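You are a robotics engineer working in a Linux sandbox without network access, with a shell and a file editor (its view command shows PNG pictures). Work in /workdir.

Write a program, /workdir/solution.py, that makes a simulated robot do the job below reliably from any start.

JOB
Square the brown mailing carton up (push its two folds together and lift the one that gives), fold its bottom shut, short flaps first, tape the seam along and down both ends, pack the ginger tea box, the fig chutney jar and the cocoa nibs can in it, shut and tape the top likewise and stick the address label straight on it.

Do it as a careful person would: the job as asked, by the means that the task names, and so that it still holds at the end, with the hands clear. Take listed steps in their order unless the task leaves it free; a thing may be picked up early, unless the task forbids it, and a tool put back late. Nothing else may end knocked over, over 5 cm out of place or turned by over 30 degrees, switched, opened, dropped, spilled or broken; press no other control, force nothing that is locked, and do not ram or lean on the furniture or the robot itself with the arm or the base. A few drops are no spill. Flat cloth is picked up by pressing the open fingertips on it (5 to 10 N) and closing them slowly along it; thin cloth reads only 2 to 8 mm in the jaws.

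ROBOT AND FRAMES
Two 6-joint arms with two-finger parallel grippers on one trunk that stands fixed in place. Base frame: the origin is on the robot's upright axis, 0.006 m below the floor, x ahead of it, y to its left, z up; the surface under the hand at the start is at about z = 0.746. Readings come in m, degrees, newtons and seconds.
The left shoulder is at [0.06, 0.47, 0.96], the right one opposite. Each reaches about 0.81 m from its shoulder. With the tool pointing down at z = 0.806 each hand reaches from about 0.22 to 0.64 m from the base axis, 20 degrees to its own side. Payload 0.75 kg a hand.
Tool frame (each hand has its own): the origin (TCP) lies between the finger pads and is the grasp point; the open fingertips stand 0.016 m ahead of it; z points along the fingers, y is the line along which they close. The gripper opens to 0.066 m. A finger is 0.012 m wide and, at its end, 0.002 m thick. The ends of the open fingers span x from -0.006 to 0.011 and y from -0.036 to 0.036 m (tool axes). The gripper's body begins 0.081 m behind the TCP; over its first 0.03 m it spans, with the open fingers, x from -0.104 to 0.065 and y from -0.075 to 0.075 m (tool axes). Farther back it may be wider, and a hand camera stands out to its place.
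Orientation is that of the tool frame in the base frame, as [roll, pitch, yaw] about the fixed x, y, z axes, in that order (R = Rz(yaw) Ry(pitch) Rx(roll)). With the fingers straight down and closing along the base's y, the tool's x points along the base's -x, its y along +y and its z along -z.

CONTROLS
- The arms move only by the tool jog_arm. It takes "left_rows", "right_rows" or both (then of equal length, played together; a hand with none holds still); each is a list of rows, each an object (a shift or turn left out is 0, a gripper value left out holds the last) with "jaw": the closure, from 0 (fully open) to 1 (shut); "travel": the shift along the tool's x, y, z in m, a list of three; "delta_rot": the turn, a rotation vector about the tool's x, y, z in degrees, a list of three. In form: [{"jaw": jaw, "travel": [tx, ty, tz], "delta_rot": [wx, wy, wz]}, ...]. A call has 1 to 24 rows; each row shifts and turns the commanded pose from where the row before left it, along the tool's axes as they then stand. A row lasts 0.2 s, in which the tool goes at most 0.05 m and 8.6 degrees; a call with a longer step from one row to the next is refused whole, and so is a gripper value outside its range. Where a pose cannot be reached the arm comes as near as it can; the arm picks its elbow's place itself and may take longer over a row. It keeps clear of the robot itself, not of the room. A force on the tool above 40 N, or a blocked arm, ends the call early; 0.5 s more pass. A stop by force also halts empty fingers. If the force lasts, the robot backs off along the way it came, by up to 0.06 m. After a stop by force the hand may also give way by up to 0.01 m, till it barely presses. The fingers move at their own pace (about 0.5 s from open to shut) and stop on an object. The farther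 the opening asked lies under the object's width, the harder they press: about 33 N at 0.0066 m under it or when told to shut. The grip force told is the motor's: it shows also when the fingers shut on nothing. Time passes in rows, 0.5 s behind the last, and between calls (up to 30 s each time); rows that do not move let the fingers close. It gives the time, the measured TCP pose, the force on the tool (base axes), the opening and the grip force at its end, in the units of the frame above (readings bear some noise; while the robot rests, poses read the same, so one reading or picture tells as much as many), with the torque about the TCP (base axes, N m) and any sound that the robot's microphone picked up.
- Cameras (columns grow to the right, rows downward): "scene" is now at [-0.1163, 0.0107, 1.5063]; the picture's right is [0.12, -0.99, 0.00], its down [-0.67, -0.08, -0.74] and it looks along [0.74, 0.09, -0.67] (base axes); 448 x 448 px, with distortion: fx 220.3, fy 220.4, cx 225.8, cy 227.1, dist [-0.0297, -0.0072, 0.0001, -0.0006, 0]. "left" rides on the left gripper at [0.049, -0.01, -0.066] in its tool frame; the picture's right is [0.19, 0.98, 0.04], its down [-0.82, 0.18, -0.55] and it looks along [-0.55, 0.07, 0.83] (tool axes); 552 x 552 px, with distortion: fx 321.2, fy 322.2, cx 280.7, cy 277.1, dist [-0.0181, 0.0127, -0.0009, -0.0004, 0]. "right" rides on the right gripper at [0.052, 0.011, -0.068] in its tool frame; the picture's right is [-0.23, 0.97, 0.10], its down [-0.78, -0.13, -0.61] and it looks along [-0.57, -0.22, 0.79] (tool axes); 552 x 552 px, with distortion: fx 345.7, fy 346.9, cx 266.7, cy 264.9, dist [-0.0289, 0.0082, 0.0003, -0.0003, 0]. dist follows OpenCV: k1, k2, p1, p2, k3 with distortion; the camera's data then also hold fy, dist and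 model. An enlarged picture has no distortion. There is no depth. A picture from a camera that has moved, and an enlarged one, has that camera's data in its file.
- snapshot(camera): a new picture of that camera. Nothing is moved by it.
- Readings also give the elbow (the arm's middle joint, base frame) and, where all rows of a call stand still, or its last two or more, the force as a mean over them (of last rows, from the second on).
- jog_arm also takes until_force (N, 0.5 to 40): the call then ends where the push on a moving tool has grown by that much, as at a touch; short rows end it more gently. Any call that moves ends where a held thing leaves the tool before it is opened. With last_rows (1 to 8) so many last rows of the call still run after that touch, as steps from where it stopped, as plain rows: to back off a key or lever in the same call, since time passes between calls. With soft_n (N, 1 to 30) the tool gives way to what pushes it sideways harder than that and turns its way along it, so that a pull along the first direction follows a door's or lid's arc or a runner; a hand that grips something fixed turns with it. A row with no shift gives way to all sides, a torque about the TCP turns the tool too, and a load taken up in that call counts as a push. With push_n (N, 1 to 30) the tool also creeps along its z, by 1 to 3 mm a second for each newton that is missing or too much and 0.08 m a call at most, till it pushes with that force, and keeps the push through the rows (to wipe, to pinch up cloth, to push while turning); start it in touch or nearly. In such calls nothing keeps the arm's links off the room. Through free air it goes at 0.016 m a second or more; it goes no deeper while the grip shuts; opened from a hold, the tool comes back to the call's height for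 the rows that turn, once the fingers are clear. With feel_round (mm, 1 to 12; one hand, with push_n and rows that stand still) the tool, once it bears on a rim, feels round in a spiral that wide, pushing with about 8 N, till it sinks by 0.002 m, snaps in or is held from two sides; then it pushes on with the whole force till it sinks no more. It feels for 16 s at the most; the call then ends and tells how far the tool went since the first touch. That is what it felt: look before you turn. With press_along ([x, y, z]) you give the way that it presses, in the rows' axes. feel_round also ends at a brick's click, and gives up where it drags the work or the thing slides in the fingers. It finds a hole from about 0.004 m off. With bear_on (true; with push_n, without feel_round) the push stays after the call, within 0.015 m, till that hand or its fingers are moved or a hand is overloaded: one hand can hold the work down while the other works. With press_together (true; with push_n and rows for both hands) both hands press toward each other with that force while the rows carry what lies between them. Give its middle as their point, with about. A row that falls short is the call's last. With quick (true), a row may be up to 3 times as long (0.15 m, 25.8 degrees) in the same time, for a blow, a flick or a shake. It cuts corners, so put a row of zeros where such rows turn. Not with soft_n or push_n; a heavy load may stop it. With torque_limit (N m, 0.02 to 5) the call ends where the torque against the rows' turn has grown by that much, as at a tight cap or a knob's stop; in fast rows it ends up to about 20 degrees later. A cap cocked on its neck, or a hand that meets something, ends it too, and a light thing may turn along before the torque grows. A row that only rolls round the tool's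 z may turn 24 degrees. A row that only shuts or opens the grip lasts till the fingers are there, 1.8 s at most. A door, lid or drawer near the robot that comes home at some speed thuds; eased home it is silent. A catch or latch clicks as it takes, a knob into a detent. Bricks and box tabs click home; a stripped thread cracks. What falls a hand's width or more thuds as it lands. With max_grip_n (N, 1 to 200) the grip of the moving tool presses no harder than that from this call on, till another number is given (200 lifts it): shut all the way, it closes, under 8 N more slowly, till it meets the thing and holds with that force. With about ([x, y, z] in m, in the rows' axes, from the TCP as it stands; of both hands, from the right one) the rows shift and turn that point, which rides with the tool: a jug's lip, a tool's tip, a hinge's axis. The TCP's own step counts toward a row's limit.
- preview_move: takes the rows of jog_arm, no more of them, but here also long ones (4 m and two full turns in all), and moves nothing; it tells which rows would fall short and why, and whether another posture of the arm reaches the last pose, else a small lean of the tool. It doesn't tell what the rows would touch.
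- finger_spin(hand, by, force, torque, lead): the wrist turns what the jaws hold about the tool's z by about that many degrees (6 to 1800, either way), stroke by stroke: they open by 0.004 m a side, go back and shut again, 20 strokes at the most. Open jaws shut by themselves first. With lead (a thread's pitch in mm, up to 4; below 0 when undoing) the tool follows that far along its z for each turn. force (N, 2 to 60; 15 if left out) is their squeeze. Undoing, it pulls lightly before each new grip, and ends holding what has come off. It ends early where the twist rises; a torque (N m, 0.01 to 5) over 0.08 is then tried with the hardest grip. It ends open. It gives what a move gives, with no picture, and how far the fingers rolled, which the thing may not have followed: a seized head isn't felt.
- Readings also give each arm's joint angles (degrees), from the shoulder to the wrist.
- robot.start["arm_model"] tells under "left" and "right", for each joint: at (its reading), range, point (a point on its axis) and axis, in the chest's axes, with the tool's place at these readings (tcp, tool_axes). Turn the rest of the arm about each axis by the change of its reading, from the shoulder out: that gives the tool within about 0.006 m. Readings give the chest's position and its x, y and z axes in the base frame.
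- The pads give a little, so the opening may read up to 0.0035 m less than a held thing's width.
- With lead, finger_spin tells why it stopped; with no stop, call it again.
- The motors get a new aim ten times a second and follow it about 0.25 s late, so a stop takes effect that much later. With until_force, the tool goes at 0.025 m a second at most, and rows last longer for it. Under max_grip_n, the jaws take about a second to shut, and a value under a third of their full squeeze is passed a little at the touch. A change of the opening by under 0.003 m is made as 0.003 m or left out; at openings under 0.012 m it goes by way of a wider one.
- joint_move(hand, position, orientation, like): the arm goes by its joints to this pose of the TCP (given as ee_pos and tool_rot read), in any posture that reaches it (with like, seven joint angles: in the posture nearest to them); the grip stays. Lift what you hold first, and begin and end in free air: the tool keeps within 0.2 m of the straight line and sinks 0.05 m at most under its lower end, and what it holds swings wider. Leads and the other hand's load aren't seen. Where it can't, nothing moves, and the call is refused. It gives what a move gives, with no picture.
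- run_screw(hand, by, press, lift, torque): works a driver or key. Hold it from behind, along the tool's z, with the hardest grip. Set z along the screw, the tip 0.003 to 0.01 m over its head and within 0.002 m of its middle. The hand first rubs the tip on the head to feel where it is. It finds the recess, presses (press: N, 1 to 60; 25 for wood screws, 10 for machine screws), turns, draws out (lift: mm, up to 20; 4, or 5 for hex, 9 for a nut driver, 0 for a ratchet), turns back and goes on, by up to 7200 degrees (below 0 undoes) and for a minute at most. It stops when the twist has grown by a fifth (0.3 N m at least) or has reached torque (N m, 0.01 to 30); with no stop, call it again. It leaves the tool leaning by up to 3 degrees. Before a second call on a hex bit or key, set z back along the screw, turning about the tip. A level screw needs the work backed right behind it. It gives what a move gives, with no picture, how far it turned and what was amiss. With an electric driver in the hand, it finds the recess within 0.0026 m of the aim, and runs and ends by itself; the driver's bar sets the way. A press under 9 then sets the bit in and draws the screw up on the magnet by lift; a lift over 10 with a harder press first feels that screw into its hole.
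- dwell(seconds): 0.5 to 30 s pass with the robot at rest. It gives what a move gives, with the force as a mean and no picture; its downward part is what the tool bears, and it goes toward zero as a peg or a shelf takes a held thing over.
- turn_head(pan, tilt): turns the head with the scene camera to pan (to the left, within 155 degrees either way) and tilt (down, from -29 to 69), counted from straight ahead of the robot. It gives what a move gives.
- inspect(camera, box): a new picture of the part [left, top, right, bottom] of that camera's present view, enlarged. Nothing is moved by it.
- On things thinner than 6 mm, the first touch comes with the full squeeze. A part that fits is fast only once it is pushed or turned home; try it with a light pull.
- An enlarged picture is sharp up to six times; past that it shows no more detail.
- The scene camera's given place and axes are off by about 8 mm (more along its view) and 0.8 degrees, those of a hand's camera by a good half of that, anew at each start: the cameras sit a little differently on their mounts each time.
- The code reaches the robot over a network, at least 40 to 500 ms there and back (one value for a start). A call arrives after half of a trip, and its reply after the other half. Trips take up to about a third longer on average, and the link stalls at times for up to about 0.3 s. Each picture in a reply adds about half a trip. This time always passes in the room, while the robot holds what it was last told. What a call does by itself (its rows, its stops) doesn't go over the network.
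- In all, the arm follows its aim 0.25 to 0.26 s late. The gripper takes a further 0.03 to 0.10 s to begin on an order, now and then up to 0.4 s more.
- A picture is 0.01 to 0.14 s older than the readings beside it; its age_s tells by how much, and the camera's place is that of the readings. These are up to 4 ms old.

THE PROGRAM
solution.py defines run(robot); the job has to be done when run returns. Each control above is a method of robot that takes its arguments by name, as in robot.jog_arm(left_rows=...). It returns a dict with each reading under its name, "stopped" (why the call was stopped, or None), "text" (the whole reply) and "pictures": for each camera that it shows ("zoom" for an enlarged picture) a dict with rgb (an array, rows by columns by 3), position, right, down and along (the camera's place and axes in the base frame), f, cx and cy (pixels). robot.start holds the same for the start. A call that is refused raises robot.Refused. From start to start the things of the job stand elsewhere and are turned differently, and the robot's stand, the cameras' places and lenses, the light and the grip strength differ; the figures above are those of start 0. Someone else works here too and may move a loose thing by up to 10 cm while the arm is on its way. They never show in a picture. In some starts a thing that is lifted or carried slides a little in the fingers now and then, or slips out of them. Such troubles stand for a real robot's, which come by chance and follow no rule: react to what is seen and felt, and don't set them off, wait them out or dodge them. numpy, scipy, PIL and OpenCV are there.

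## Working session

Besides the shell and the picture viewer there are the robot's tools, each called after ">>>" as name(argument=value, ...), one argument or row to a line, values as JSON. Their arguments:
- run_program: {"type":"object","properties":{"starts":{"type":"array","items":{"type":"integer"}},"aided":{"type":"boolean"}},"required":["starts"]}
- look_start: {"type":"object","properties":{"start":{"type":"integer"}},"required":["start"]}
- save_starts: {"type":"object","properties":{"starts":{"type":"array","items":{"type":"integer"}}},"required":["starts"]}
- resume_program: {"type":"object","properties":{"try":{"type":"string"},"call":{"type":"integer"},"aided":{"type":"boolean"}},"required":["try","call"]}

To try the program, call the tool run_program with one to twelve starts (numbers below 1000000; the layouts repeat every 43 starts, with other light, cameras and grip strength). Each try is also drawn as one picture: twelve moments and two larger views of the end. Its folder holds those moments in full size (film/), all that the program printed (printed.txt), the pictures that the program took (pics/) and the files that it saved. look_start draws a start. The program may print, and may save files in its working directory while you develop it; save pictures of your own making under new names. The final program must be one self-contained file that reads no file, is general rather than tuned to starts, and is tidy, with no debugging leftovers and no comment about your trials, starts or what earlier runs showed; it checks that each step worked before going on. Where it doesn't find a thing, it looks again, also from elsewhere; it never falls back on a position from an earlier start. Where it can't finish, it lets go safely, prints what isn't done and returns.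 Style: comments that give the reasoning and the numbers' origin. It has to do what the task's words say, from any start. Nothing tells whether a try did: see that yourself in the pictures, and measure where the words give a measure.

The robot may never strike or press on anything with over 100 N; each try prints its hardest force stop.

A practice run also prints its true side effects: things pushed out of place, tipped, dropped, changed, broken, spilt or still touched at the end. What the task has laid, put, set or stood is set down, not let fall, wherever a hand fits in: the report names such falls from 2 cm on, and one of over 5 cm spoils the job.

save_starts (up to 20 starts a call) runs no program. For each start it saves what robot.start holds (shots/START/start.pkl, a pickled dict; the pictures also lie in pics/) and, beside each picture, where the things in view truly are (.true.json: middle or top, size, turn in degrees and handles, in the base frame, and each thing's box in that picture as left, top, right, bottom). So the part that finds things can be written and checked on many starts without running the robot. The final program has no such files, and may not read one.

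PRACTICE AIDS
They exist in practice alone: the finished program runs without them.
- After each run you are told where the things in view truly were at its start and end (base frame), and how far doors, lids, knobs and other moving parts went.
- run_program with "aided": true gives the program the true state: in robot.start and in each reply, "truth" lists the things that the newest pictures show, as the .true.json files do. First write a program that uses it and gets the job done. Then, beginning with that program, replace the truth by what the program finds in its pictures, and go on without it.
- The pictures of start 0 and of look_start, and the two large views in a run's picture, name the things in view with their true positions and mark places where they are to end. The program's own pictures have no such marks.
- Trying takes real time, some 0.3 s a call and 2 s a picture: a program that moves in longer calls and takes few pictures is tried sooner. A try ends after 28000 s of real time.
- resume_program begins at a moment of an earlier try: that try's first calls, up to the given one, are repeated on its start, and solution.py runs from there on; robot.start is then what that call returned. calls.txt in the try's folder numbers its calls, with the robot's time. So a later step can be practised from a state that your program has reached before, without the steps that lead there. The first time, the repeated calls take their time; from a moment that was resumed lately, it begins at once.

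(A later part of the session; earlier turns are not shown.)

```bash
cd /workdir && wc -l src/* && cat src/1_geometry.py src/2_arms.py
```

```text
  143 src/1_geometry.py
  322 src/2_arms.py
  167 src/3_pictures.py
  193 src/4_things.py
  118 src/5_calibration.py
  172 src/6_scene.py
  238 src/7_ways.py
  149 src/8_plan.py
  395 src/9_job.py
 1897 total
"""Squares up a flat mailing carton, shuts and tapes its bottom, packs three goods, shuts and
tapes its top and labels it.

Lengths are in m, angles in degrees and forces in N, in the base frame unless said otherwise.
Sizes of the robot come from its description and arm model; sizes of the carton, the tape gun
and the label feeder are those of the articles, measured in calibrated pictures.

From top to bottom: geometry, the arms, pictures, finding things, calibration, the hands' poses
for each step, choosing where to work, and the job.
"""
import contextlib
import functools
import itertools
from types import SimpleNamespace

import cv2
import numpy as np
from scipy.spatial.transform import Rotation


class Trouble(Exception):
    """A step cannot be done, or did not work."""


class Astray(Trouble):
    """An arm did not take the posture that was meant."""


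# ---------------------------------------------------------------------------------- geometry

X, Y, Z = np.eye(3)
ZERO = np.zeros(3)
norm = np.linalg.norm
ramp = np.interp


def vec(*values):
    return np.array(values, float)


def unit(v):
    return v / (norm(v, axis=-1, keepdims=True) + 1e-12)


def sin(angle):
    return np.sin(np.radians(angle))


def cos(angle):
    return np.cos(np.radians(angle))


def atan2(y, x):
    return np.degrees(np.arctan2(y, x))


def wrapped(angle, period=360):
    return (angle + period / 2) % period - period / 2


def heading(yaw):
    return np.stack([cos(yaw), sin(yaw), 0 * cos(yaw)], -1)


def turn(axis, angle):
    """The rotation about the axis 'x', 'y' or 'z'; an array of angles gives an array of them."""
    k = 'xyz'.index(axis)
    i, j = (k + 1) % 3, (k + 2) % 3
    R = np.zeros(np.shape(angle) + (3, 3))
    R[..., k, k] = 1
    R[..., i, i] = R[..., j, j] = cos(angle)
    R[..., j, i] = sin(angle)
    R[..., i, j] = -R[..., j, i]
    return R


def twist(vector):
    return cv2.Rodrigues(np.radians(vector))[0]


def twist_of(R):
    return Rotation.from_matrix(R).as_rotvec(degrees=True)


def tool(yaw, tilt, spin=0):
    """The tool's axes with the fingers `tilt` off straight down, pointing towards `yaw`.
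    Without `spin` the jaws close level and the hand's bulky side (-x) is the upper one."""
    return turn('z', yaw) @ turn('y', 180 - tilt) @ turn('z', spin)


class Pose:
    """A place `p` with axes `R`; for a hand also the force `push` that it exerts there."""

    def __init__(self, p=ZERO, R=np.eye(3), push=ZERO):
        self.p, self.R, self.push = np.asarray(p, float), R, push

    def __matmul__(self, other):
        """Carries a pose, a list of them or points from this frame into its parent."""
        if isinstance(other, Pose):
            return Pose(self.p + self.R @ other.p, self.R @ other.R, self.R @ other.push)
        if isinstance(other, list):
            return [self @ item for item in other]
        return self.p + other @ self.R.T

    def inverse(self):
        return Pose(-self.R.T @ self.p, self.R.T)

    def shifted(self, by, push=ZERO):
        return Pose(self.p + by, self.R, push)

    def toward(self, other, shares):
        spin = twist_of(self.R.T @ other.R)
        return [Pose(self.p + (other.p - self.p) * s, self.R @ twist(spin * s),
                     self.push + (other.push - self.push) * s) for s in shares]

    @property
    def yaw(self):
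        return atan2(self.R[1, 0], self.R[0, 0])


def standing(p, yaw):
    return Pose(p, turn('z', yaw))


def block(frame, low, high):
    """An obstacle between two corners given in `frame`: (pose of its middle, half sizes)."""
    return frame @ Pose(np.add(low, high) / 2), np.subtract(high, low) / 2


def distance_to(blocks, points):
    """How far each point is from the nearest block; negative inside one."""
    least = np.full(points.shape[:-1], 1.0)
    for pose, half in blocks:
        out = np.abs((points - pose.p) @ pose.R) - half
        outside = np.sqrt((np.maximum(out, 0) ** 2).sum(-1))
        least = np.minimum(least, outside + np.minimum(out.max(-1), 0))
    return least


def lattice(*axes):
    return np.array(list(itertools.product(*axes)), float)


# -------------------------------------------------------------------------------------- arms

# The chain of the arm model: the upper arm is cranked, and the three wrist axes meet in a point.
UPPER_ARM, CRANK, FOREARM, HAND = .3058, 11.24, .3, .1998
JOINT_LOW = vec(-175, -104, 2, -175, -105, -175)
JOINT_HIGH = vec(175, 70, 160, 175, 126, 175)
# How the soft joints lag behind their motors' aim: stiffness (N m / rad), the angle that
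# friction holds back, and per m of lever of the arm's own weight, the droop and further friction.
STIFFNESS = vec(150, 265, 227, 78, 37, 10)
FRICTION = vec(.19, .25, .46, .24, .26, .2)
DROOP, DRAG = vec(0, 2, 1.25, 5, 3, 0), vec(0, 1.4, 0, 0, 0, 0)

# The fingers end in an edge along the tool's x: its middle, and its corners on the hand's slim
# and bulky sides.
TIP, HEEL, TOE = vec(.003, 0, .016), vec(.009, 0, .016), vec(-.003, 0, .016)
WIDE, AMPLE = .066, .02
NOTHING = np.zeros((0, 4))
# The hand as balls (x, y, z, radius): the rail, the camera, the housing on the bulky side with
# its bracket, the motor. Then one finger, with y counted outwards from its pad.
HAND_BALLS = np.array([(.002, y, -.086, .027) for y in (-.055, -.028, 0, .028, .055)] + [
    (.052, 0, -.08, .022), (-.09, 0, -.118, .035), (-.045, 0, -.12, .025),
    (0, 0, -.125, .036), (0, 0, -.165, .04), (0, 0, -.2, .045)])
FINGER_BALLS = np.array([(.003, .002, .011, .005), (.003, .005, -.004, .01),
                         (.003, .009, -.025, .016), (.002, .01, -.052, .026)])
# The robot's own plate, and the foot of each arm on it.
BODY = [block(Pose(), (-.2, -.61, .75), (.182, .61, .835))] + [
    block(Pose((.06, y, .8)), (-half, -half, 0), (half, half, height))
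    for y in (.47, -.47) for half, height in ((.075, .12), (.055, .19))]


class Arm:
    """One arm: its kinematics, its bulk and what its motors were last told."""

    def __init__(self, side):
        self.side = side
        sign = 1 if side == 'left' else -1
        self.mirror = vec(-sign, 1, 1, -sign, 1, -sign)
        self.told = Pose((.06, .47 * sign, .96))
        self.shoulder = self.told       # how the arm truly stands, from the calibration
        self.offset = np.zeros(6)       # true angles less the readings, likewise
        self.seat = Pose()              # how its camera sits, likewise
        self.read = np.zeros(6)         # the last readings
        self.motors = np.zeros(6)       # the angles that the motors aim at
        self.q = np.zeros(6)            # the true angles that this is meant to give
        self.slide = np.zeros(6)        # which way each joint last moved, -1 to 1
        self.push = ZERO
        self.width = WIDE               # the jaws' opening as read
        self.hold()

    def hold(self, balls=NOTHING, weight=0, middle=ZERO, point=TIP):
        """Notes what the hand carries (tool frame) and the point with which it then pushes."""
        self.load, self.weight, self.middle, self.point = balls, weight, middle, point

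    def links(self, q):
        """Elbow, wrist, the tool's axes and the six joint axes, for one posture or many."""
        waist = self.shoulder.R @ turn('z', q[..., 0])
        elbow = self.shoulder.p + waist @ turn('y', q[..., 1] + CRANK) @ Z * UPPER_ARM
        fore = waist @ turn('y', q[..., 1] + q[..., 2]) @ turn('z', q[..., 3])
        R = fore @ turn('y', q[..., 4]) @ turn('z', q[..., 5])
        axes = np.stack([waist @ Z, waist @ Y, waist @ Y, fore @ Z, fore @ Y, R @ Z], -2)
        return elbow, elbow + fore @ Z * FOREARM, R, axes

    def pose_at(self, q):
        _, wrist, R, _ = self.links(q)
        return Pose(wrist + R @ Z * HAND, R)

    @property
    def aim(self):
        """Where the hand is meant to be."""
        return self.pose_at(self.q).shifted(ZERO, self.push)

    @property
    def pose(self):
        """Where the hand is."""
        return self.pose_at(self.read + self.offset)

    def as_told(self, q):
        """The pose that the robot itself takes these angles to give."""
        return self.told @ self.shoulder.inverse() @ self.pose_at(q)

    def camera(self, told, read):
        """Where the hand's camera truly was, from its told place at these readings."""
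        return self.pose_at(read + self.offset) @ self.as_told(read).inverse() @ told @ self.seat

    def travel_left(self, q):
        motors = q - self.offset
        return np.minimum(motors - JOINT_LOW, JOINT_HIGH - motors).min(-1)

    def solve(self, poses, bend):
        """The postures along a way, elbow up and with the wrist bent to the side `bend` (1 or -1).
        With them, how far the way keeps from a stretched arm, a joint's end and a straight wrist
        (where two joints whirl), on the scale of a clearance: 2 mm for a degree."""
        R = self.shoulder.R.T @ np.array([pose.R for pose in poses])
        x, y, z = (self.shoulder.inverse() @ np.array([pose.p for pose in poses]) - R[..., 2] * HAND).T
        span = np.sqrt(x * x + y * y + z * z)
        slope, waist = atan2(np.hypot(x, y), z), atan2(y, x)
        upper, lower = (np.degrees(np.arccos(np.clip((a * a + span * span - b * b) / (2 * a * span), -1, 1)))
                        for a, b in ((UPPER_ARM, FOREARM), (FOREARM, UPPER_ARM)))
        W = turn('y', -slope - lower) @ turn('z', -waist) @ R
        q = np.column_stack([waist, slope - upper - CRANK, upper + lower + CRANK,
                             atan2(bend * W[:, 1, 2], bend * W[:, 0, 2]),
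                             bend * atan2(np.hypot(W[:, 0, 2], W[:, 1, 2]), W[:, 2, 2]),
                             atan2(bend * W[:, 2, 1], -bend * W[:, 2, 0])])
        leap = np.abs(np.diff(q, axis=0)).max(initial=0)
        angle = min(self.travel_left(q).min() - 2, np.abs(q[:, 4]).min() - 4, 130 - leap)
        return q, min(.002 * angle, .595 - span.max())

    def balls(self, q, width=None, load=None):
        """Middles and radii of the balls round the load, fingers, hand, forearm and upper arm."""
        elbow, wrist, R, _ = self.links(np.atleast_2d(q))
        finger = FINGER_BALLS + vec(0, (self.width if width is None else width) / 2, 0, 0)
        hand = np.vstack([self.load if load is None else load,
                          finger, finger * vec(1, -1, 1, 1), HAND_BALLS])
        along = np.linspace(.2, 1, 5)[:, None]
        middles = [wrist[:, None] + (hand[:, :3] + Z * HAND) @ R.transpose(0, 2, 1),
                   wrist[:, None] + (elbow - wrist)[:, None] * along,
                   elbow[:, None] + (self.shoulder.p - elbow)[:, None] * along[:3]]
        return np.concatenate(middles, 1), np.r_[hand[:, 3], np.full(8, .045)]

    def clearance(self, q, blocks, other=None, **bulk):
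        """For each posture, the gap to the blocks, to the other arm and to its own links."""
        middles, radii = self.balls(q, **bulk)
        # The last eleven balls are the wrist and the links: four adjoin the hand, and one the foot.
        gap = (distance_to(blocks, middles) - radii)[:, :-1].min(1)
        pairs = [(middles[:, :-11], radii[:-11], middles[:, -7:], radii[-7:] - .01)]
        if other:
            pairs.append((middles, radii, *other.balls(other.q)))
        for a, ra, b, rb in pairs:
            apart = np.sqrt(((a[:, :, None] - b[:, None]) ** 2).sum(-1)) - ra[:, None] - rb
            gap = np.minimum(gap, apart.min((1, 2)))
        return gap

    def choose(self, ways, blocks, other=None, enough=AMPLE, **bulk):
        """Of several ways (lists of poses) the first with enough to spare in reach and room, or else
        the one with the most: its margin, the way and its postures."""
        best = None
        for way in ways:
            options = [self.solve(way, bend) for bend in (1, -1)]
            for path, margin in sorted(options, key=lambda option: np.abs(option[0][0] - self.q).max()):
                if best is None or margin > best.margin:
                    margin = min(margin, self.clearance(path, blocks, other, **bulk).min(), AMPLE)
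                    if best is None or margin > best.margin:
                        best = SimpleNamespace(margin=margin, way=way, path=path)
            if best.margin >= enough:
                break
        return best

    def lag(self, q, push):
        """By how much the joints rest short of their motors' aim."""
        elbow, wrist, R, axes = self.links(q)
        origins = np.array([self.shoulder.p, self.shoulder.p, elbow, wrist, wrist, wrist])
        torque = sum((np.cross(axes, wrist + R @ (Z * HAND + point) - origins) @ force)
                     for point, force in ((self.point, push), (self.middle, Z * self.weight)))
        lever = (np.outer([1.6, 1.6, 0, 0, 0, 0], elbow - self.shoulder.p)
                 + np.outer([1.2, 1.2, 1.2, 0, 0, 0], wrist - elbow) + R @ Z * .05)
        lever = np.cross(axes, lever) @ Z
        return np.degrees(torque / STIFFNESS) + DROOP * lever + (FRICTION + DRAG * abs(lever)) * self.slide

    def lead(self, q, push):
        """Notes the next posture and gives the motors' aim that makes up for the joints' lag."""
        # Friction takes its full value within a tenth of a degree.
        self.slide = np.clip(self.slide + 10 * (q - self.q), -1, 1)
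        self.q, self.push = q, push
        return q - self.offset + self.lag(q, push)

    def row(self, motors):
        """The jog_arm row that takes the commanded pose on to these angles."""
        step = self.pose_at(self.motors).inverse() @ self.pose_at(motors)
        self.motors = motors
        return {'travel': step.p.tolist(), 'delta_rot': twist_of(step.R).tolist()}

    def rows_between(self, a, b):
        """How many rows a step takes, a little under jog_arm's 0.05 m and 8.6 degrees each."""
        step = self.pose_at(a).inverse() @ self.pose_at(b)
        return max(norm(step.p) / .045, norm(twist_of(step.R)) / 7.8, np.abs(b - a).max() / 9)

    def restart(self):
        """After a stop, the robot commands the pose that it has measured."""
        self.motors, self.q = self.read, self.read + self.offset
        self.slide, self.push = np.zeros(6), ZERO


class Rig:
    """Moves the two arms."""

    def __init__(self, robot):
        self.robot = robot
        self.arms = self.left, self.right = Arm('left'), Arm('right')
        self.sounds = ''
        self.dice = np.random.default_rng(0)
        self.note(robot.start)
        for arm in self.arms:
            arm.restart()

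    def other(self, arm):
        return self.right if arm is self.left else self.left

    def note(self, reply):
        for arm in self.arms:
            if arm.side + '_joint angles' in reply:
                arm.read = np.delete(reply[arm.side + '_joint angles'], 2) * arm.mirror
                arm.width = reply[arm.side + '_grip_width']
        self.sounds += ''.join(line for line in reply['text'].splitlines() if 'heard' in line)
        return reply

    def call(self, control, **arguments):
        try:
            return self.note(getattr(self.robot, control)(**arguments))
        except self.robot.Refused as refusal:
            raise Trouble(f'{control} was refused: {refusal}') from None

    def anchor(self, arm):
        """Rows are relative; a joint_move on the spot makes the commanded pose a known one."""
        arm.restart()
        arm.motors = arm.lead(arm.q, ZERO)
        pose = arm.as_told(arm.motors)
        self.call('joint_move', hand=arm.side, position=pose.p.tolist(),
                  orientation=Rotation.from_matrix(pose.R).as_euler('xyz', degrees=True).tolist(),
                  like=np.insert(arm.motors * arm.mirror, 2, 0).tolist())

    def play(self, paths, width=None, **options):
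        """Plays {arm: [(posture, push), ...]} together, an entry a row where the limits allow."""
        rows = {arm: [] for arm in paths}
        for entries in zip(*paths.values()):
            legs = [(arm, arm.motors, arm.lead(*entry)) for arm, entry in zip(paths, entries)]
            parts = 1 + int(max(arm.rows_between(a, b) for arm, a, b in legs))
            for arm, a, b in legs:
                rows[arm] += [arm.row(a + (b - a) * (k + 1) / parts) for k in range(parts)]
        if width is not None:
            for arm in paths:
                rows[arm][0]['jaw'] = float(np.clip(1 - width / WIDE, 0, 1))
        for first in range(0, max(map(len, rows.values())), 24):
            reply = self.call('jog_arm', **options,
                              **{arm.side + '_rows': rows[arm][first:first + 24] for arm in paths})
            if reply['stopped']:
                for arm in paths:
                    arm.restart()
                raise Trouble(f'a move was stopped: {reply["stopped"]}')
            if 'out of reach' in reply['text']:
                break
        if 'out of reach' in reply['text'] or any(np.abs(arm.read - arm.motors).max() > 25 for arm in paths):
            for arm in paths:
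                self.anchor(arm)
            raise Astray('an arm could not follow its way')

    def trace(self, ways, step=.02, width=None):
        """Takes {arm: [pose, ...]} along straight lines, in step; `step` is the way per row."""
        lines = {arm: [arm.aim] for arm in ways}
        for poses in zip(*ways.values()):
            legs = [(lines[arm][-1], pose) for arm, pose in zip(ways, poses)]
            # A turn counts like the way of a point 0.15 m out; a push grows by 3 N a row at most.
            count = 1 + int(max(max(norm(b.p - a.p) / step, norm(b.push - a.push) / 3,
                                    norm(twist_of(a.R.T @ b.R)) / min(6, 380 * step))
                                for a, b in legs))
            for arm, (a, b) in zip(ways, legs):
                lines[arm] += a.toward(b, np.arange(1, count + 1) / count)
        paths = {}
        for arm, line in lines.items():
            path, margin = arm.solve(line, np.sign(arm.q[4]))
            if margin < -.006:
                raise Trouble(f'the {arm.side} arm cannot reach along its way')
            paths[arm] = [(q, pose.push) for q, pose in zip(path, line)][1:]
        self.play(paths, width)

    def go(self, arm, *poses, **how):
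        self.trace({arm: poses}, **how)

    def both(self, pairs, **how):
        self.trace(dict(zip(self.arms, zip(*pairs))), **how)

    def jaws(self, arm, width, force=200):
        self.play({arm: [(arm.q, arm.push)]}, width, max_grip_n=force)

    def route(self, arm, goal, blocks):
        """A clear path by the joints: straight, or else by way of one raised posture near each end."""
        def line(a, b):
            return np.linspace(a, b, 2 + int(np.abs((b - a) * vec(2, 2, 2, 1, 1, 1)).max() / 5))

        def gaps(path):
            return arm.clearance(path, blocks, self.other(arm))

        # Keep 2.5 cm off everything; near an end that is closer, no closer than that end.
        ends = np.array([arm.q, goal])
        end_gaps = gaps(ends) - .003

        def clear(a, b):
            path = line(a, b)
            from_ends = np.abs(path[:, None] - ends).max(-1)
            return (gaps(path) > np.minimum(.025, (end_gaps + .0007 * from_ends).min(1))).all()

        if clear(*ends):
            return list(ends)
        exits = [[end] for end in ends]
        for spread in (6, 12, 20, 30, 45):
            for end, found in zip(ends, exits):
                for _ in range(10):
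                    via = end + spread * (self.dice.normal(size=6) * vec(1, .5, .7, 1, 1, 1)
                                          - vec(0, 1, 0, 0, 0, 0))
                    if arm.travel_left(via) > 5 and via[2] > 25 and via[1] > -50 and clear(end, via):
                        found.append(via)
            ways = sorted(([arm.q, a, b, goal] for a, b in itertools.product(*exits)),
                          key=lambda way: norm(np.diff(way, axis=0), axis=1).sum())
            for way in ways[:20] + ways[20::1 + len(ways) // 40]:
                if clear(way[1], way[2]):
                    return way
        raise Trouble(f'the {arm.side} arm finds no clear way')

    def travel(self, arm, goal, blocks, width=None, tries=3):
        """Takes the arm to a posture through free air, easing in and out; slower with a load."""
        corners = self.route(arm, goal, blocks)
        fine = np.vstack([np.linspace(a, b, 8) for a, b in zip(corners, corners[1:])])
        length = np.cumsum([0] + [arm.rows_between(a, b) for a, b in zip(fine, fine[1:])])
        time = np.linspace(0, 1, 3 + int(length[-1] * (2.2 if len(arm.load) else 1.4)))[1:]
        done = (time - np.sin(2 * np.pi * time) / 20) * length[-1]
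        path = np.column_stack([ramp(done, length, joint) for joint in fine.T])
        try:
            self.play({arm: [(q, ZERO) for q in path]}, width)
        except Astray:
            # Where the wrist passes through straight, the robot may lose track; go on from there.
            if tries == 1:
                raise
            self.travel(arm, goal, blocks, width, tries - 1)
```

```bash
cd /workdir && cat src/7_ways.py src/8_plan.py
```

```text
# ------------------------------------------------------------ the hands' poses for each step
# In the carton's frame unless said otherwise. A pair of poses or ways is [left, right].

OUTSIDE = END + CARD


def touching(point, R, part=TIP, push=ZERO):
    """The hand's pose with `part` of it at `point`."""
    return Pose(point - R @ part, R, np.asarray(push, float))


def above(pose, height):
    return pose.shifted(Z * height)


def raising(angle, force=0, gap=0):
    """Both hands at the carton's two folds, with its short walls raised to `angle`.

    The left fold has the long wall under it: there steep fingers are a stop, borne down on the
    table so that they cannot ride over it, and later lean back from the wall that comes up. The
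    right fold, with the short wall under it, is the one that gives; it is pushed along that wall.
    """
    along, force = vec(cos(angle), 0, sin(angle)), force * ramp(angle, (10, 30, 102, 120), (1, .4, .35, 0))
    tilt = ramp(angle, (45, 85), (25, 53))
    # Past 125 degrees the right hand only sinks, and the carton slides under it.
    fold = vec(END + WIDTH * max(0, cos(125) - cos(angle)), 0, CARD) + (WIDTH + gap) * along
    return [touching((-END - gap, 0, .012 * sin(tilt)), tool(0, tilt), TOE, force * max(.3, cos(angle)) * (X - Z) - 2 * Z),
            touching(fold, tool(180, ramp(angle, (15, 50, 70), (46, 30, 20))), TOE,
                     -force * along - Z * (2 + force / 3) * (angle <= FLAT))]


def opening():
    """The main poses of each hand in squaring up; the left one's last two take it away."""
    left, right = zip(raising(FLAT, gap=.01), *map(raising, (10, 45, 70, 102.5)))
    return [[above(left[0], .08), *left, left[-1].shifted((-.03, 0, .02)), left[-1].shifted((-.06, 0, .12))],
            [above(right[0], .08), *right, raising(134)[1]]]


def rolling(start, end, angle):
    """Each hand's ways to carry the carton between them, as in a lathe, and roll it by `angle`
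    about the x axis of the frames `start` and `end`. The shut right fingertips are only a pivot;
    the open left ones turn it. Fingertips slide on the walls when over 15 degrees off square."""
    def way(side, R, turning):
        def hand(axis, share, gap=0, load=0):
            return axis @ touching(side * (OUTSIDE + gap) * X, turn('x', turning * (share - .5)) @ R, TOE,
                                   (0 if gap else -side * CLASP, 0, load))

        return [hand(above(start, .09), 0, .03), hand(start, 0, .02), hand(start, 0),
                *[hand(axis, share, load=1.5) for axis, share in zip(high[0].toward(high[1], shares), shares)],
                hand(end, 1), hand(end, 1, .02), hand(above(end, .09), 1, .03)]

    # The flaps' corners swing 0.147 m out from the carton's middle.
    high = [Pose((*axis.p[:2], max(start.p[2], end.p[2]) + .055), axis.R) for axis in (start, end)]
    shares = np.linspace(0, 1, 7)
    return [[way(-1, turn('x', middle) @ tool(0, 80), angle) for middle in (0, -25, 25, -45, 45)],
            [way(1, turn('x', middle) @ tool(180, 78), 0) for middle in (0, -30, 30)]]


# The push between the hands, and where the axis of each roll passes through the carton before and
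# after it: from lying onto its top flaps, from there onto its side again, and on onto its bottom.
CLASP = 8
HIGH_AXIS, FAR_AXIS = Pose((0, 0, SIDE + .028)), Pose((0, .026, TUBE))
STAND_UP, LAY_DOWN = (HIGH_AXIS, FAR_AXIS, -90), (FAR_AXIS, HIGH_AXIS, 90)
SET_UPRIGHT = Pose((0, .018, SIDE + .002)), Pose((0, 0, WALL / 2 + .021)), 90
ON_ITS_SIDE = Pose((0, -.025, 0))

# While folding, the left hand leans in from the left with its jaws one above the other, and the
# right one comes from above with its jaws along x; the bulky sides point away from the robot.
FOLDER, WEDGE = tool(0, 48, -90), tool(90, 0)


def on_flap(crease, inward, angle, radii, off):
    """A point `off` outside a flap that is folded by `angle`, and the flap's outward normal."""
    normal = Z * sin(angle) - inward * cos(angle)
    return crease + (Z * cos(angle) + inward * sin(angle)) * ramp(angle, (0, 45, 90), radii) + normal * off, normal


def short_flap(rim, side, angle, gap=0):
    """One fingertip of the open left (-1) or right (1) hand on the short flap of its side."""
    y, radii, R = (.02, (.05, .046, .04), FOLDER) if side < 0 else (.038, (.06, .062, .066), WEDGE)
    point, normal = on_flap((side * END, y, rim), -side * X, angle, radii, CARD + gap)
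    return touching(point, R, TIP - Y * WIDE / 2, -normal * (0 if gap else 1.8))


def wedging(rim, depth, push=ZERO):
    """The open right hand with one fingertip at the edge of each folded short flap."""
    return touching((0, .038, rim - depth), WEDGE, push=push)


def long_flap(rim, side, angle, gap=0, force=3):
    """Shut fingertips on a long flap: the left ones on the near flap (-1), the right on the far."""
    R = FOLDER if side < 0 else turn('y', 25) @ WEDGE
    point, normal = on_flap((-.05 if side < 0 else 0, side * SIDE, rim + CARD), -side * Y, angle,
                            (.057, .055, .048), CARD + gap + ramp(angle, (0, 25), (.006, 0)))
    corner = min(normal @ R @ vec(x, y, 0) for x in (-.006, .006) for y in (-.002, .002))
    return touching(point - normal * corner, R, push=-normal * (0 if gap else force))


def sweeping(flap, rim, side, start=0, count=19):
    """From above, down behind a flap that stands at the angle `start`, and over with it."""
    behind = flap(rim, side, start, .014)
    return [above(behind, .04), behind, *[flap(rim, side, angle) for angle in np.linspace(start, 90, count)]]


def holding(point, start, force, angles):
    """Ways for the left hand to come down on a point of the carton's top."""
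    return [[touching(point + off, tool(*hand), HEEL, -Z * push) for off, push in ((start, 0), (.012 * Z, 0), (ZERO, force))]
            for hand in angles]


def straddling(rim):
    """An open fingertip on each long flap, leaning away from the tape gun."""
    return holding(vec(-.06, 0, rim + 2 * CARD), Z * .09, 12, ((0, 60), (-15, 60), (0, 48), (-25, 55), (15, 60)))


def cornering(rim):
    """Shut fingertips on the far edge, beside the tape gun's path. The nearer they are to the
    middle, the less the carton swivels about them."""
    return [holding(vec(x, .061, rim + 2 * CARD), (-.015, 0, .04), 15, [(-31, 66, -61)])[0]
            for x in (-.045, -.06, -.075, -.09)]


def gun_grasp(lean):
    """The hand on the gun's handle, in the gun's frame, leaning back from the roll of tape."""
    return Pose(HANDLE, tool(0, lean))


# The hand leans back as far as the robot's body lets it. When lifted, the gun sags in the fingers
# till its handle meets the hand, at a lean of 36 degrees.
LEANS = 30, 15, 0, -10, -20
SAG = 36
SAGGED = gun_grasp(SAG).shifted((-.006, 0, -.004))
GUN_BALLS = np.array([(x, HANDLE[1], -.004, .022) for x in (-.14, -.11, -.08)] + [
    (*ROLL + .025 * heading(angle), .034) for angle in range(0, 360, 60)] + [(.11, -.03, 0, .03), (*ROLLER, .028)])


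def gun_ways(pose, leans=LEANS):
    """Ways down to the gun's place. It turns about its nose there, by as much as it sags."""
    def hand(lean, share):
        lifted = max(lean, 0)
        gun = nose @ Pose(R=turn('y', share * (SAG - lifted))) @ nose.inverse()
        return pose @ Pose(gun @ HANDLE, gun_grasp(lean + share * (lifted - lean)).R)

    nose = Pose((ROLLER[0], 0, -GUN_HALF))
    return [[above(hand(lean, 1), .06), *[hand(lean, share) for share in np.linspace(1, 0, 4)]] for lean in leans]


def carried(balls, grasp):
    return np.column_stack([grasp.inverse() @ balls[:, :3], balls[:, 3]])


def taping(rim, grasp):
    """The gun's runs, by name. Each entry gives the roller's x and height over the top, the
    handle's slope (90 is upright, less leans ahead) and the push along x and z."""
    wall, top = OUTSIDE + ROLLER_RADIUS - .003, ROLLER_RADIUS - .003
    seam = [(x, top, ramp(x, (-.1, .03, .1), (58, 76, 80)), -1, -3) for x in np.linspace(.07, -.105, 6)]
    # The roller may trail by 20 mm, as arm and fingers give. So it goes well past each edge before
    # it turns, or it would be jammed against the face that it is leaving.
    runs = {'near': [(wall + .04, .03, 74, 0, 0)],
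            'right end': [(wall + .025, -.058, 80, 0, 0), (wall, -.058, 80, -3, 0), (wall, -.042, 80, -3, 0)],
            'right edge': [(wall, -.002, 80, -3, 2), (wall, top + .007, 80, -2, 1), (END - .005, top, 80, -1, -3)],
            'right seam': seam[:2], 'left seam': seam[2:],
            'left edge': [(-OUTSIDE, top, 56, -1, -3), (-wall - .02, top + .003, 53, 0, 0), (-wall - .02, -.016, 47, 0, 0)],
            'left wall': [(-wall, -.019, 44, 2.7, 0), (-wall + .002, -.028, 43, 2.7, 0)],
            'left end': [(-wall + .002, -.052, 42, 2.7, 0)],
            # The blade meets the card at a slope of about 60.
            'cut': [(-wall + .002, -.054, 64, 3, 0)],
            'away': [(-wall - .04, -.052, 60, 0, 0), (-wall - .04, .05, 70, 0, 0), (.1, .05, 76, 0, 0)]}

    def hand(x, z, slope, along, up):
        # The push on the left wall twists the gun by 4 degrees and takes it 6 mm off the seam.
        aside = along > 0
        return touching((x, .006 * aside, rim + 2 * CARD + z),
                        turn('z', -4 * aside) @ turn('y', slope) @ turn('x', 90) @ grasp.R,
                        grasp.inverse() @ ROLLER, (along, 0, up))

    return {name: [hand(*entry) for entry in run] for name, run in runs.items()}


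# How far the fingertips reach over the label's edge, and how wide they open for that.
LABEL_GRIP, LABEL_JAWS = .014, .03
LABEL_BALLS = np.array([(0, 0, .055, .04), (0, 0, .09, .04)])
# As on the leaflet: lengthwise on the top, towards one long side.
LABEL_PLACE = Pose((0, -.02, UPRIGHT + 2 * CARD))
# How the hand may hold it: the jaws one above the other, and the fingers along it or at an angle.
PINCHES = [turn('x', angle) @ turn('z', spin) for angle in (0, -15, 15, -30) for spin in (-90, 90)]


def peeling(pinch):
    """In the feeder's frame: ways to the label's free edge, and away with it."""
    return [[touching((0, LABEL_EDGE + y, FEEDER_TOP + z), tool(90, tilt) @ pinch) for y, z in (
        (-.025, .05), (-.012, .004), (LABEL_GRIP, 0), (-.01, .015), (-.03, .04), (-.04, .1))] for tilt in (70, 60)]


def labelling(pinch):
    """The label droops so that its free end hangs 0.055 m under the fingertips and 0.083 m ahead.
    That end is put down first; then the hand sinks in an arc about it."""
    return LABEL_PLACE @ [touching((LABEL_LENGTH / 2 - back, 0, z), tool(0, tilt) @ pinch) for back, z, tilt in (
        (.083, .11, 70), (.083, .055, 70), (.094, .03, 67), (.099, .007, 64), (.135, .025, 64), (.17, .08, 64))]


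def dabbing(x, height=0):
    """Both right fingertips on the label, side by side across it."""
    return LABEL_PLACE @ touching((x, 0, height), tool(180, 15), TOE, ZERO if height else -6 * Z)


# Where each article stands in the carton (x, y, yaw), the hand's tilt and how far off the middle
# it grips. The hand is as wide as the carton, so it enters slantwise; this keeps it about 7 mm
# from the flaps and the goods. The lowest article is where the right flap dips in.
PACKING = {'ginger tea box': (.026, .021, 86, 25, .012), 'cocoa nibs can': (-.04, .022, 125, 18, 0),
           'fig chutney jar': (-.029, -.041, -104, 22, 0)}


def goods_grasps(thing, tilt, along=0):
    """In the article's frame: the jaws across its width, 12 mm under its top. Close by the robot's
    plate the hand may also have to lean sideways; the jaws then tip the box into line."""
    grasps = [Pose(Z * (thing.seen.height - .012) + heading(yaw) * along, tool(yaw, tilt))
              for yaw in range(0, 360, 180 if thing.turned else 30)]
    return grasps + [Pose(grasp.p, turn('x', lean) @ grasp.R) for lean in (10, -10, 20, -20) for grasp in grasps if thing.turned]


def in_line(thing, grasp):
    return Pose(grasp.p, turn('x', -atan2(grasp.R[1, 2], -grasp.R[2, 2])) @ grasp.R) if thing.turned else grasp


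def packing_grasps(thing):
    return goods_grasps(thing, *PACKING[thing.name][3:])


def descents(place, grasps):
    return [place @ [above(grasp @ Pose(-.05 * Z), .06), above(grasp, .06), grasp] for grasp in grasps]


def packing(name, grasp):
    """Past the flaps' edges in the middle of the opening, and then aside and down to its place."""
    x, y, yaw, *_ = PACKING[name]
    return [standing((x * share, y * share, z), yaw) @ grasp
            for share, z in ((.3, .205), (.3, .16), (1, .115), (1, 2 * CARD))]
# -------------------------------------------------------------------- choosing where to work

def points_in(blocks):
    return np.vstack([pose @ lattice(*[np.linspace(-h, h, 2 + int(h / .017)) for h in half])
                      for pose, half in blocks])


def gap_to(blocks, balls):
    return (distance_to(blocks, balls[:, :3]) - balls[:, 3]).min(initial=1)


def in_way(thing, balls):
    return gap_to(thing.blocks(), balls) < .008


def apart(a, b):
    """How far two places are from each other; a turn counts like the way of the carton's end."""
    return norm(a.p - b.p) + END * np.radians(abs(wrapped(a.yaw - b.yaw)))


def best_spot(scene, spots, cost, foot, shapes, needs, enough):
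    """The spot for the carton with the most room and reach to spare, less its cost.

    Given in the spot's frame, the points `foot` have to be on the table and the blocks `shapes`
    have to be free; each of `needs` is an arm, the ways of which it has to manage one, its jaws'
    width and its load. Loose things in the way only count against a spot, as they can be moved.
    Gives the pose, its margin, and the balls that carton and arms take up near the table.
    """
    loose = {scene.gun: .014, **{good: .0015 for good in scene.goods}}
    fixed, body = scene.blocks(scene.carton, *loose), points_in(shapes)
    best = SimpleNamespace(score=-1, margin=-1)
    for spot in sorted(spots, key=cost):
        least, points = max(best.score + cost(spot), -.002), spot @ body
        if least >= enough:
            break
        margin = min(enough, scene.on_table(spot @ foot) + .01, distance_to(fixed, points).min() + .01,
                     distance_to(BODY, points[body[:, 2] > .02]).min(initial=1))
        balls = [np.column_stack([points, np.zeros(len(points))])]
        for arm, ways, width, load in needs:
            if margin > least:
                choice = arm.choose(spot @ ways, BODY + fixed, enough=enough, width=width, load=load)
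                margin = min(margin, choice.margin)
                middles, radii = arm.balls(choice.path, width, load)
                balls += [np.column_stack([posture, radii]) for posture in middles]
        if margin > least:
            balls = np.vstack(balls)
            balls = balls[balls[:, 2] - balls[:, 3] < scene.table + .11]
            score = margin - cost(spot) - sum(bother for thing, bother in loose.items() if in_way(thing, balls))
            if score > best.score:
                best = SimpleNamespace(pose=spot, score=score, margin=margin, balls=balls)
    if best.margin < -.002:
        raise Trouble('there is no spot with room enough to work on the carton')
    return best


def rolling_needs(arms, start, roll, end):
    return [*zip(arms, rolling(start @ roll[0], end @ roll[1], roll[2]), (WIDE, 0), (NOTHING, NOTHING))]


def working_spot(scene):
    """Where the standing carton is folded, taped, turned over, packed and labelled. The tape gun
    leaves the least choice: it needs the seam some 0.17 m to the left of the right shoulder."""
    left, right = arms = scene.rig.arms
    grasp, needs = SAGGED, []
    for rim in (BOTTOM_UP, UPRIGHT):
        needs += [(right, [sum(taping(rim, grasp).values(), [])], .022, carried(GUN_BALLS, grasp)),
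                  (left, cornering(rim), 0, NOTHING), (left, straddling(rim), WIDE, NOTHING)]
        needs += [(arm, [sweeping(short_flap, rim, side, count=3) + sweeping(long_flap, rim, side, count=3)],
                   WIDE, NOTHING) for arm, side in zip(arms, (-1, 1))]
    needs += rolling_needs(arms, Pose(), LAY_DOWN, ON_ITS_SIDE) + rolling_needs(arms, ON_ITS_SIDE, SET_UPRIGHT, Pose())
    needs += [(right, [packing(good.name, packing_grasps(good)[0])], WIDE, NOTHING) for good in scene.goods]
    needs += [(left, [labelling(PINCHES[0])], 0, NOTHING)]
    spots = [standing((x, y, scene.table), yaw) for x, y, yaw in
             lattice(np.arange(.32, .47, .015), np.arange(-.32, -.1, .015), range(-96, -60, 4))]
    # The gun may be laid aside for a time, but in the end it needs its own place again.
    right_end = lattice((END,), (-SIDE, 0, SIDE), (.03,))
    spots = [spot for spot in spots if distance_to(scene.gun.blocks(), spot @ right_end).min() > .03]
    return best_spot(scene, spots, lambda spot: 0, lattice((-END, END), (-SIDE, SIDE), (0,)),
                     [block(Pose(), (-END, -SIDE - .02, 0), (END, TUBE - .015, .18))], needs, AMPLE)


def dragging(x, angles=((90, 0), (180, 0), (0, 0))):
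    """Ways to press on the flat carton, which is 0.008 m thick at its left fold and 0.012 m
    from its first crease on."""
    hands = [touching((x, 0, ramp(x, (-.08, .04), (.008, .012))), tool(*hand), HEEL, -6 * Z) for hand in angles]
    return [[above(pose, .09), pose] for pose in hands]


def flat_spot(scene, turns, shapes, needs):
    """The best spot among those to which the flat carton can slide straight, with one of `turns`."""
    here, flat = scene.carton.pose, flat_room(None)
    fixed, body = scene.feeder.blocks() + scene.leaflet.blocks(), points_in(flat)

    def swept(spot):
        return np.vstack([pose @ body for pose in here.toward(spot, (0, .33, .66, 1))])

    def cost(spot):
        return 0 if spot is here else .005 + .03 * apart(spot, here)

    least = min(.006, distance_to(fixed, here @ body).min() - .001)
    spots = [standing(here.p + (x, y, 0), here.yaw + yaw)
             for x, y, yaw in lattice(np.arange(-.12, .1, .015), np.arange(-.09, .22, .015), turns)]
    spots = [here] + [spot for spot in spots if distance_to(fixed, swept(spot)).min() > least]
    best = best_spot(scene, spots, cost, lattice((-END, END + .05), (-WALL / 2, WALL / 2), (0,)), flat + shapes, needs, .013)
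    best.balls = np.vstack([best.balls, np.pad(swept(best.pose), ((0, 0), (0, 1)))])
    return best


def opening_spot(scene):
    """Where the flat carton can be squared up, and then be taken between the hands."""
    arms = scene.rig.arms
    needs = [(arm, [way], WIDE, NOTHING) for arm, way in zip(arms, opening())]
    needs += [(arm, [way[:4] for way in ways], *bulk)
              for arm, ways, *bulk in rolling_needs(arms, Pose(X * .015), STAND_UP, Pose())]
    return flat_spot(scene, np.arange(-104, -75, 7) - scene.carton.pose.yaw,
                     [block(Pose(), (-END - .06, -TUBE, .05), (END + WIDTH, TUBE, WIDTH))], needs)


def places_for(scene, good, keep_clear, carton):
    """Free places for an article, outside the balls `keep_clear`. Those come first from which the
    right hand can pack it while the carton takes up the blocks `carton`."""
    right, others = scene.rig.right, scene.blocks(good)
    radius = norm(good.blocks()[0][1][:2]) if good.turned else good.seen.width / 2
    ranked = []
    for point in lattice(np.arange(.24, .66, .02), np.arange(-.6, .4, .02), (scene.table,)):
        column = point + np.outer((0, .03, .06), Z)
        place = standing(point, atan2(*(point - right.shoulder.p)[1::-1]))
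        if (scene.on_table([point]) > .03 and distance_to(BODY + others, column).min() > radius + .02
                and gap_to(good.blocks(place), keep_clear) > .02):
            far = norm(point - right.shoulder.p)
            margin = -1 if far > .72 else right.choose(descents(place, packing_grasps(good)), width=WIDE, load=NOTHING,
                                                       blocks=BODY + carton + scene.blocks(good, scene.carton)).margin
            ranked.append((.001 * far - np.clip(margin, .003, .015), place))
    ranked.sort(key=lambda entry: entry[0])
    return [place @ standing(ZERO, yaw) for _, place in ranked for yaw in range(0, 360, 180 if good.turned else 60)]


def place_for_gun(scene, keep_clear):
    """The nearest free place for the tape gun, outside the balls `keep_clear`."""
    gun, others = scene.gun, BODY + scene.blocks(scene.gun)
    body, foot = points_in(gun_room(None)), np.array([ROLL, ROLLER, HANDLE])
    places = [standing(gun.pose.p + (x, y, 0), gun.pose.yaw + yaw)
              for x, y, yaw in lattice(np.arange(-.2, .21, .025), np.arange(-.25, .11, .025), range(-180, 180, 20))]
    for place in sorted(places, key=lambda place: apart(place, gun.pose)):
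        if (scene.on_table(place @ foot) > .005 and distance_to(others, place @ body).min() > .02
                and gap_to(gun.blocks(place), keep_clear) > .018
                and scene.rig.right.choose(gun_ways(place), others, width=WIDE).margin > .008):
            return place
    raise Trouble('there is no free place for the tape gun')
```

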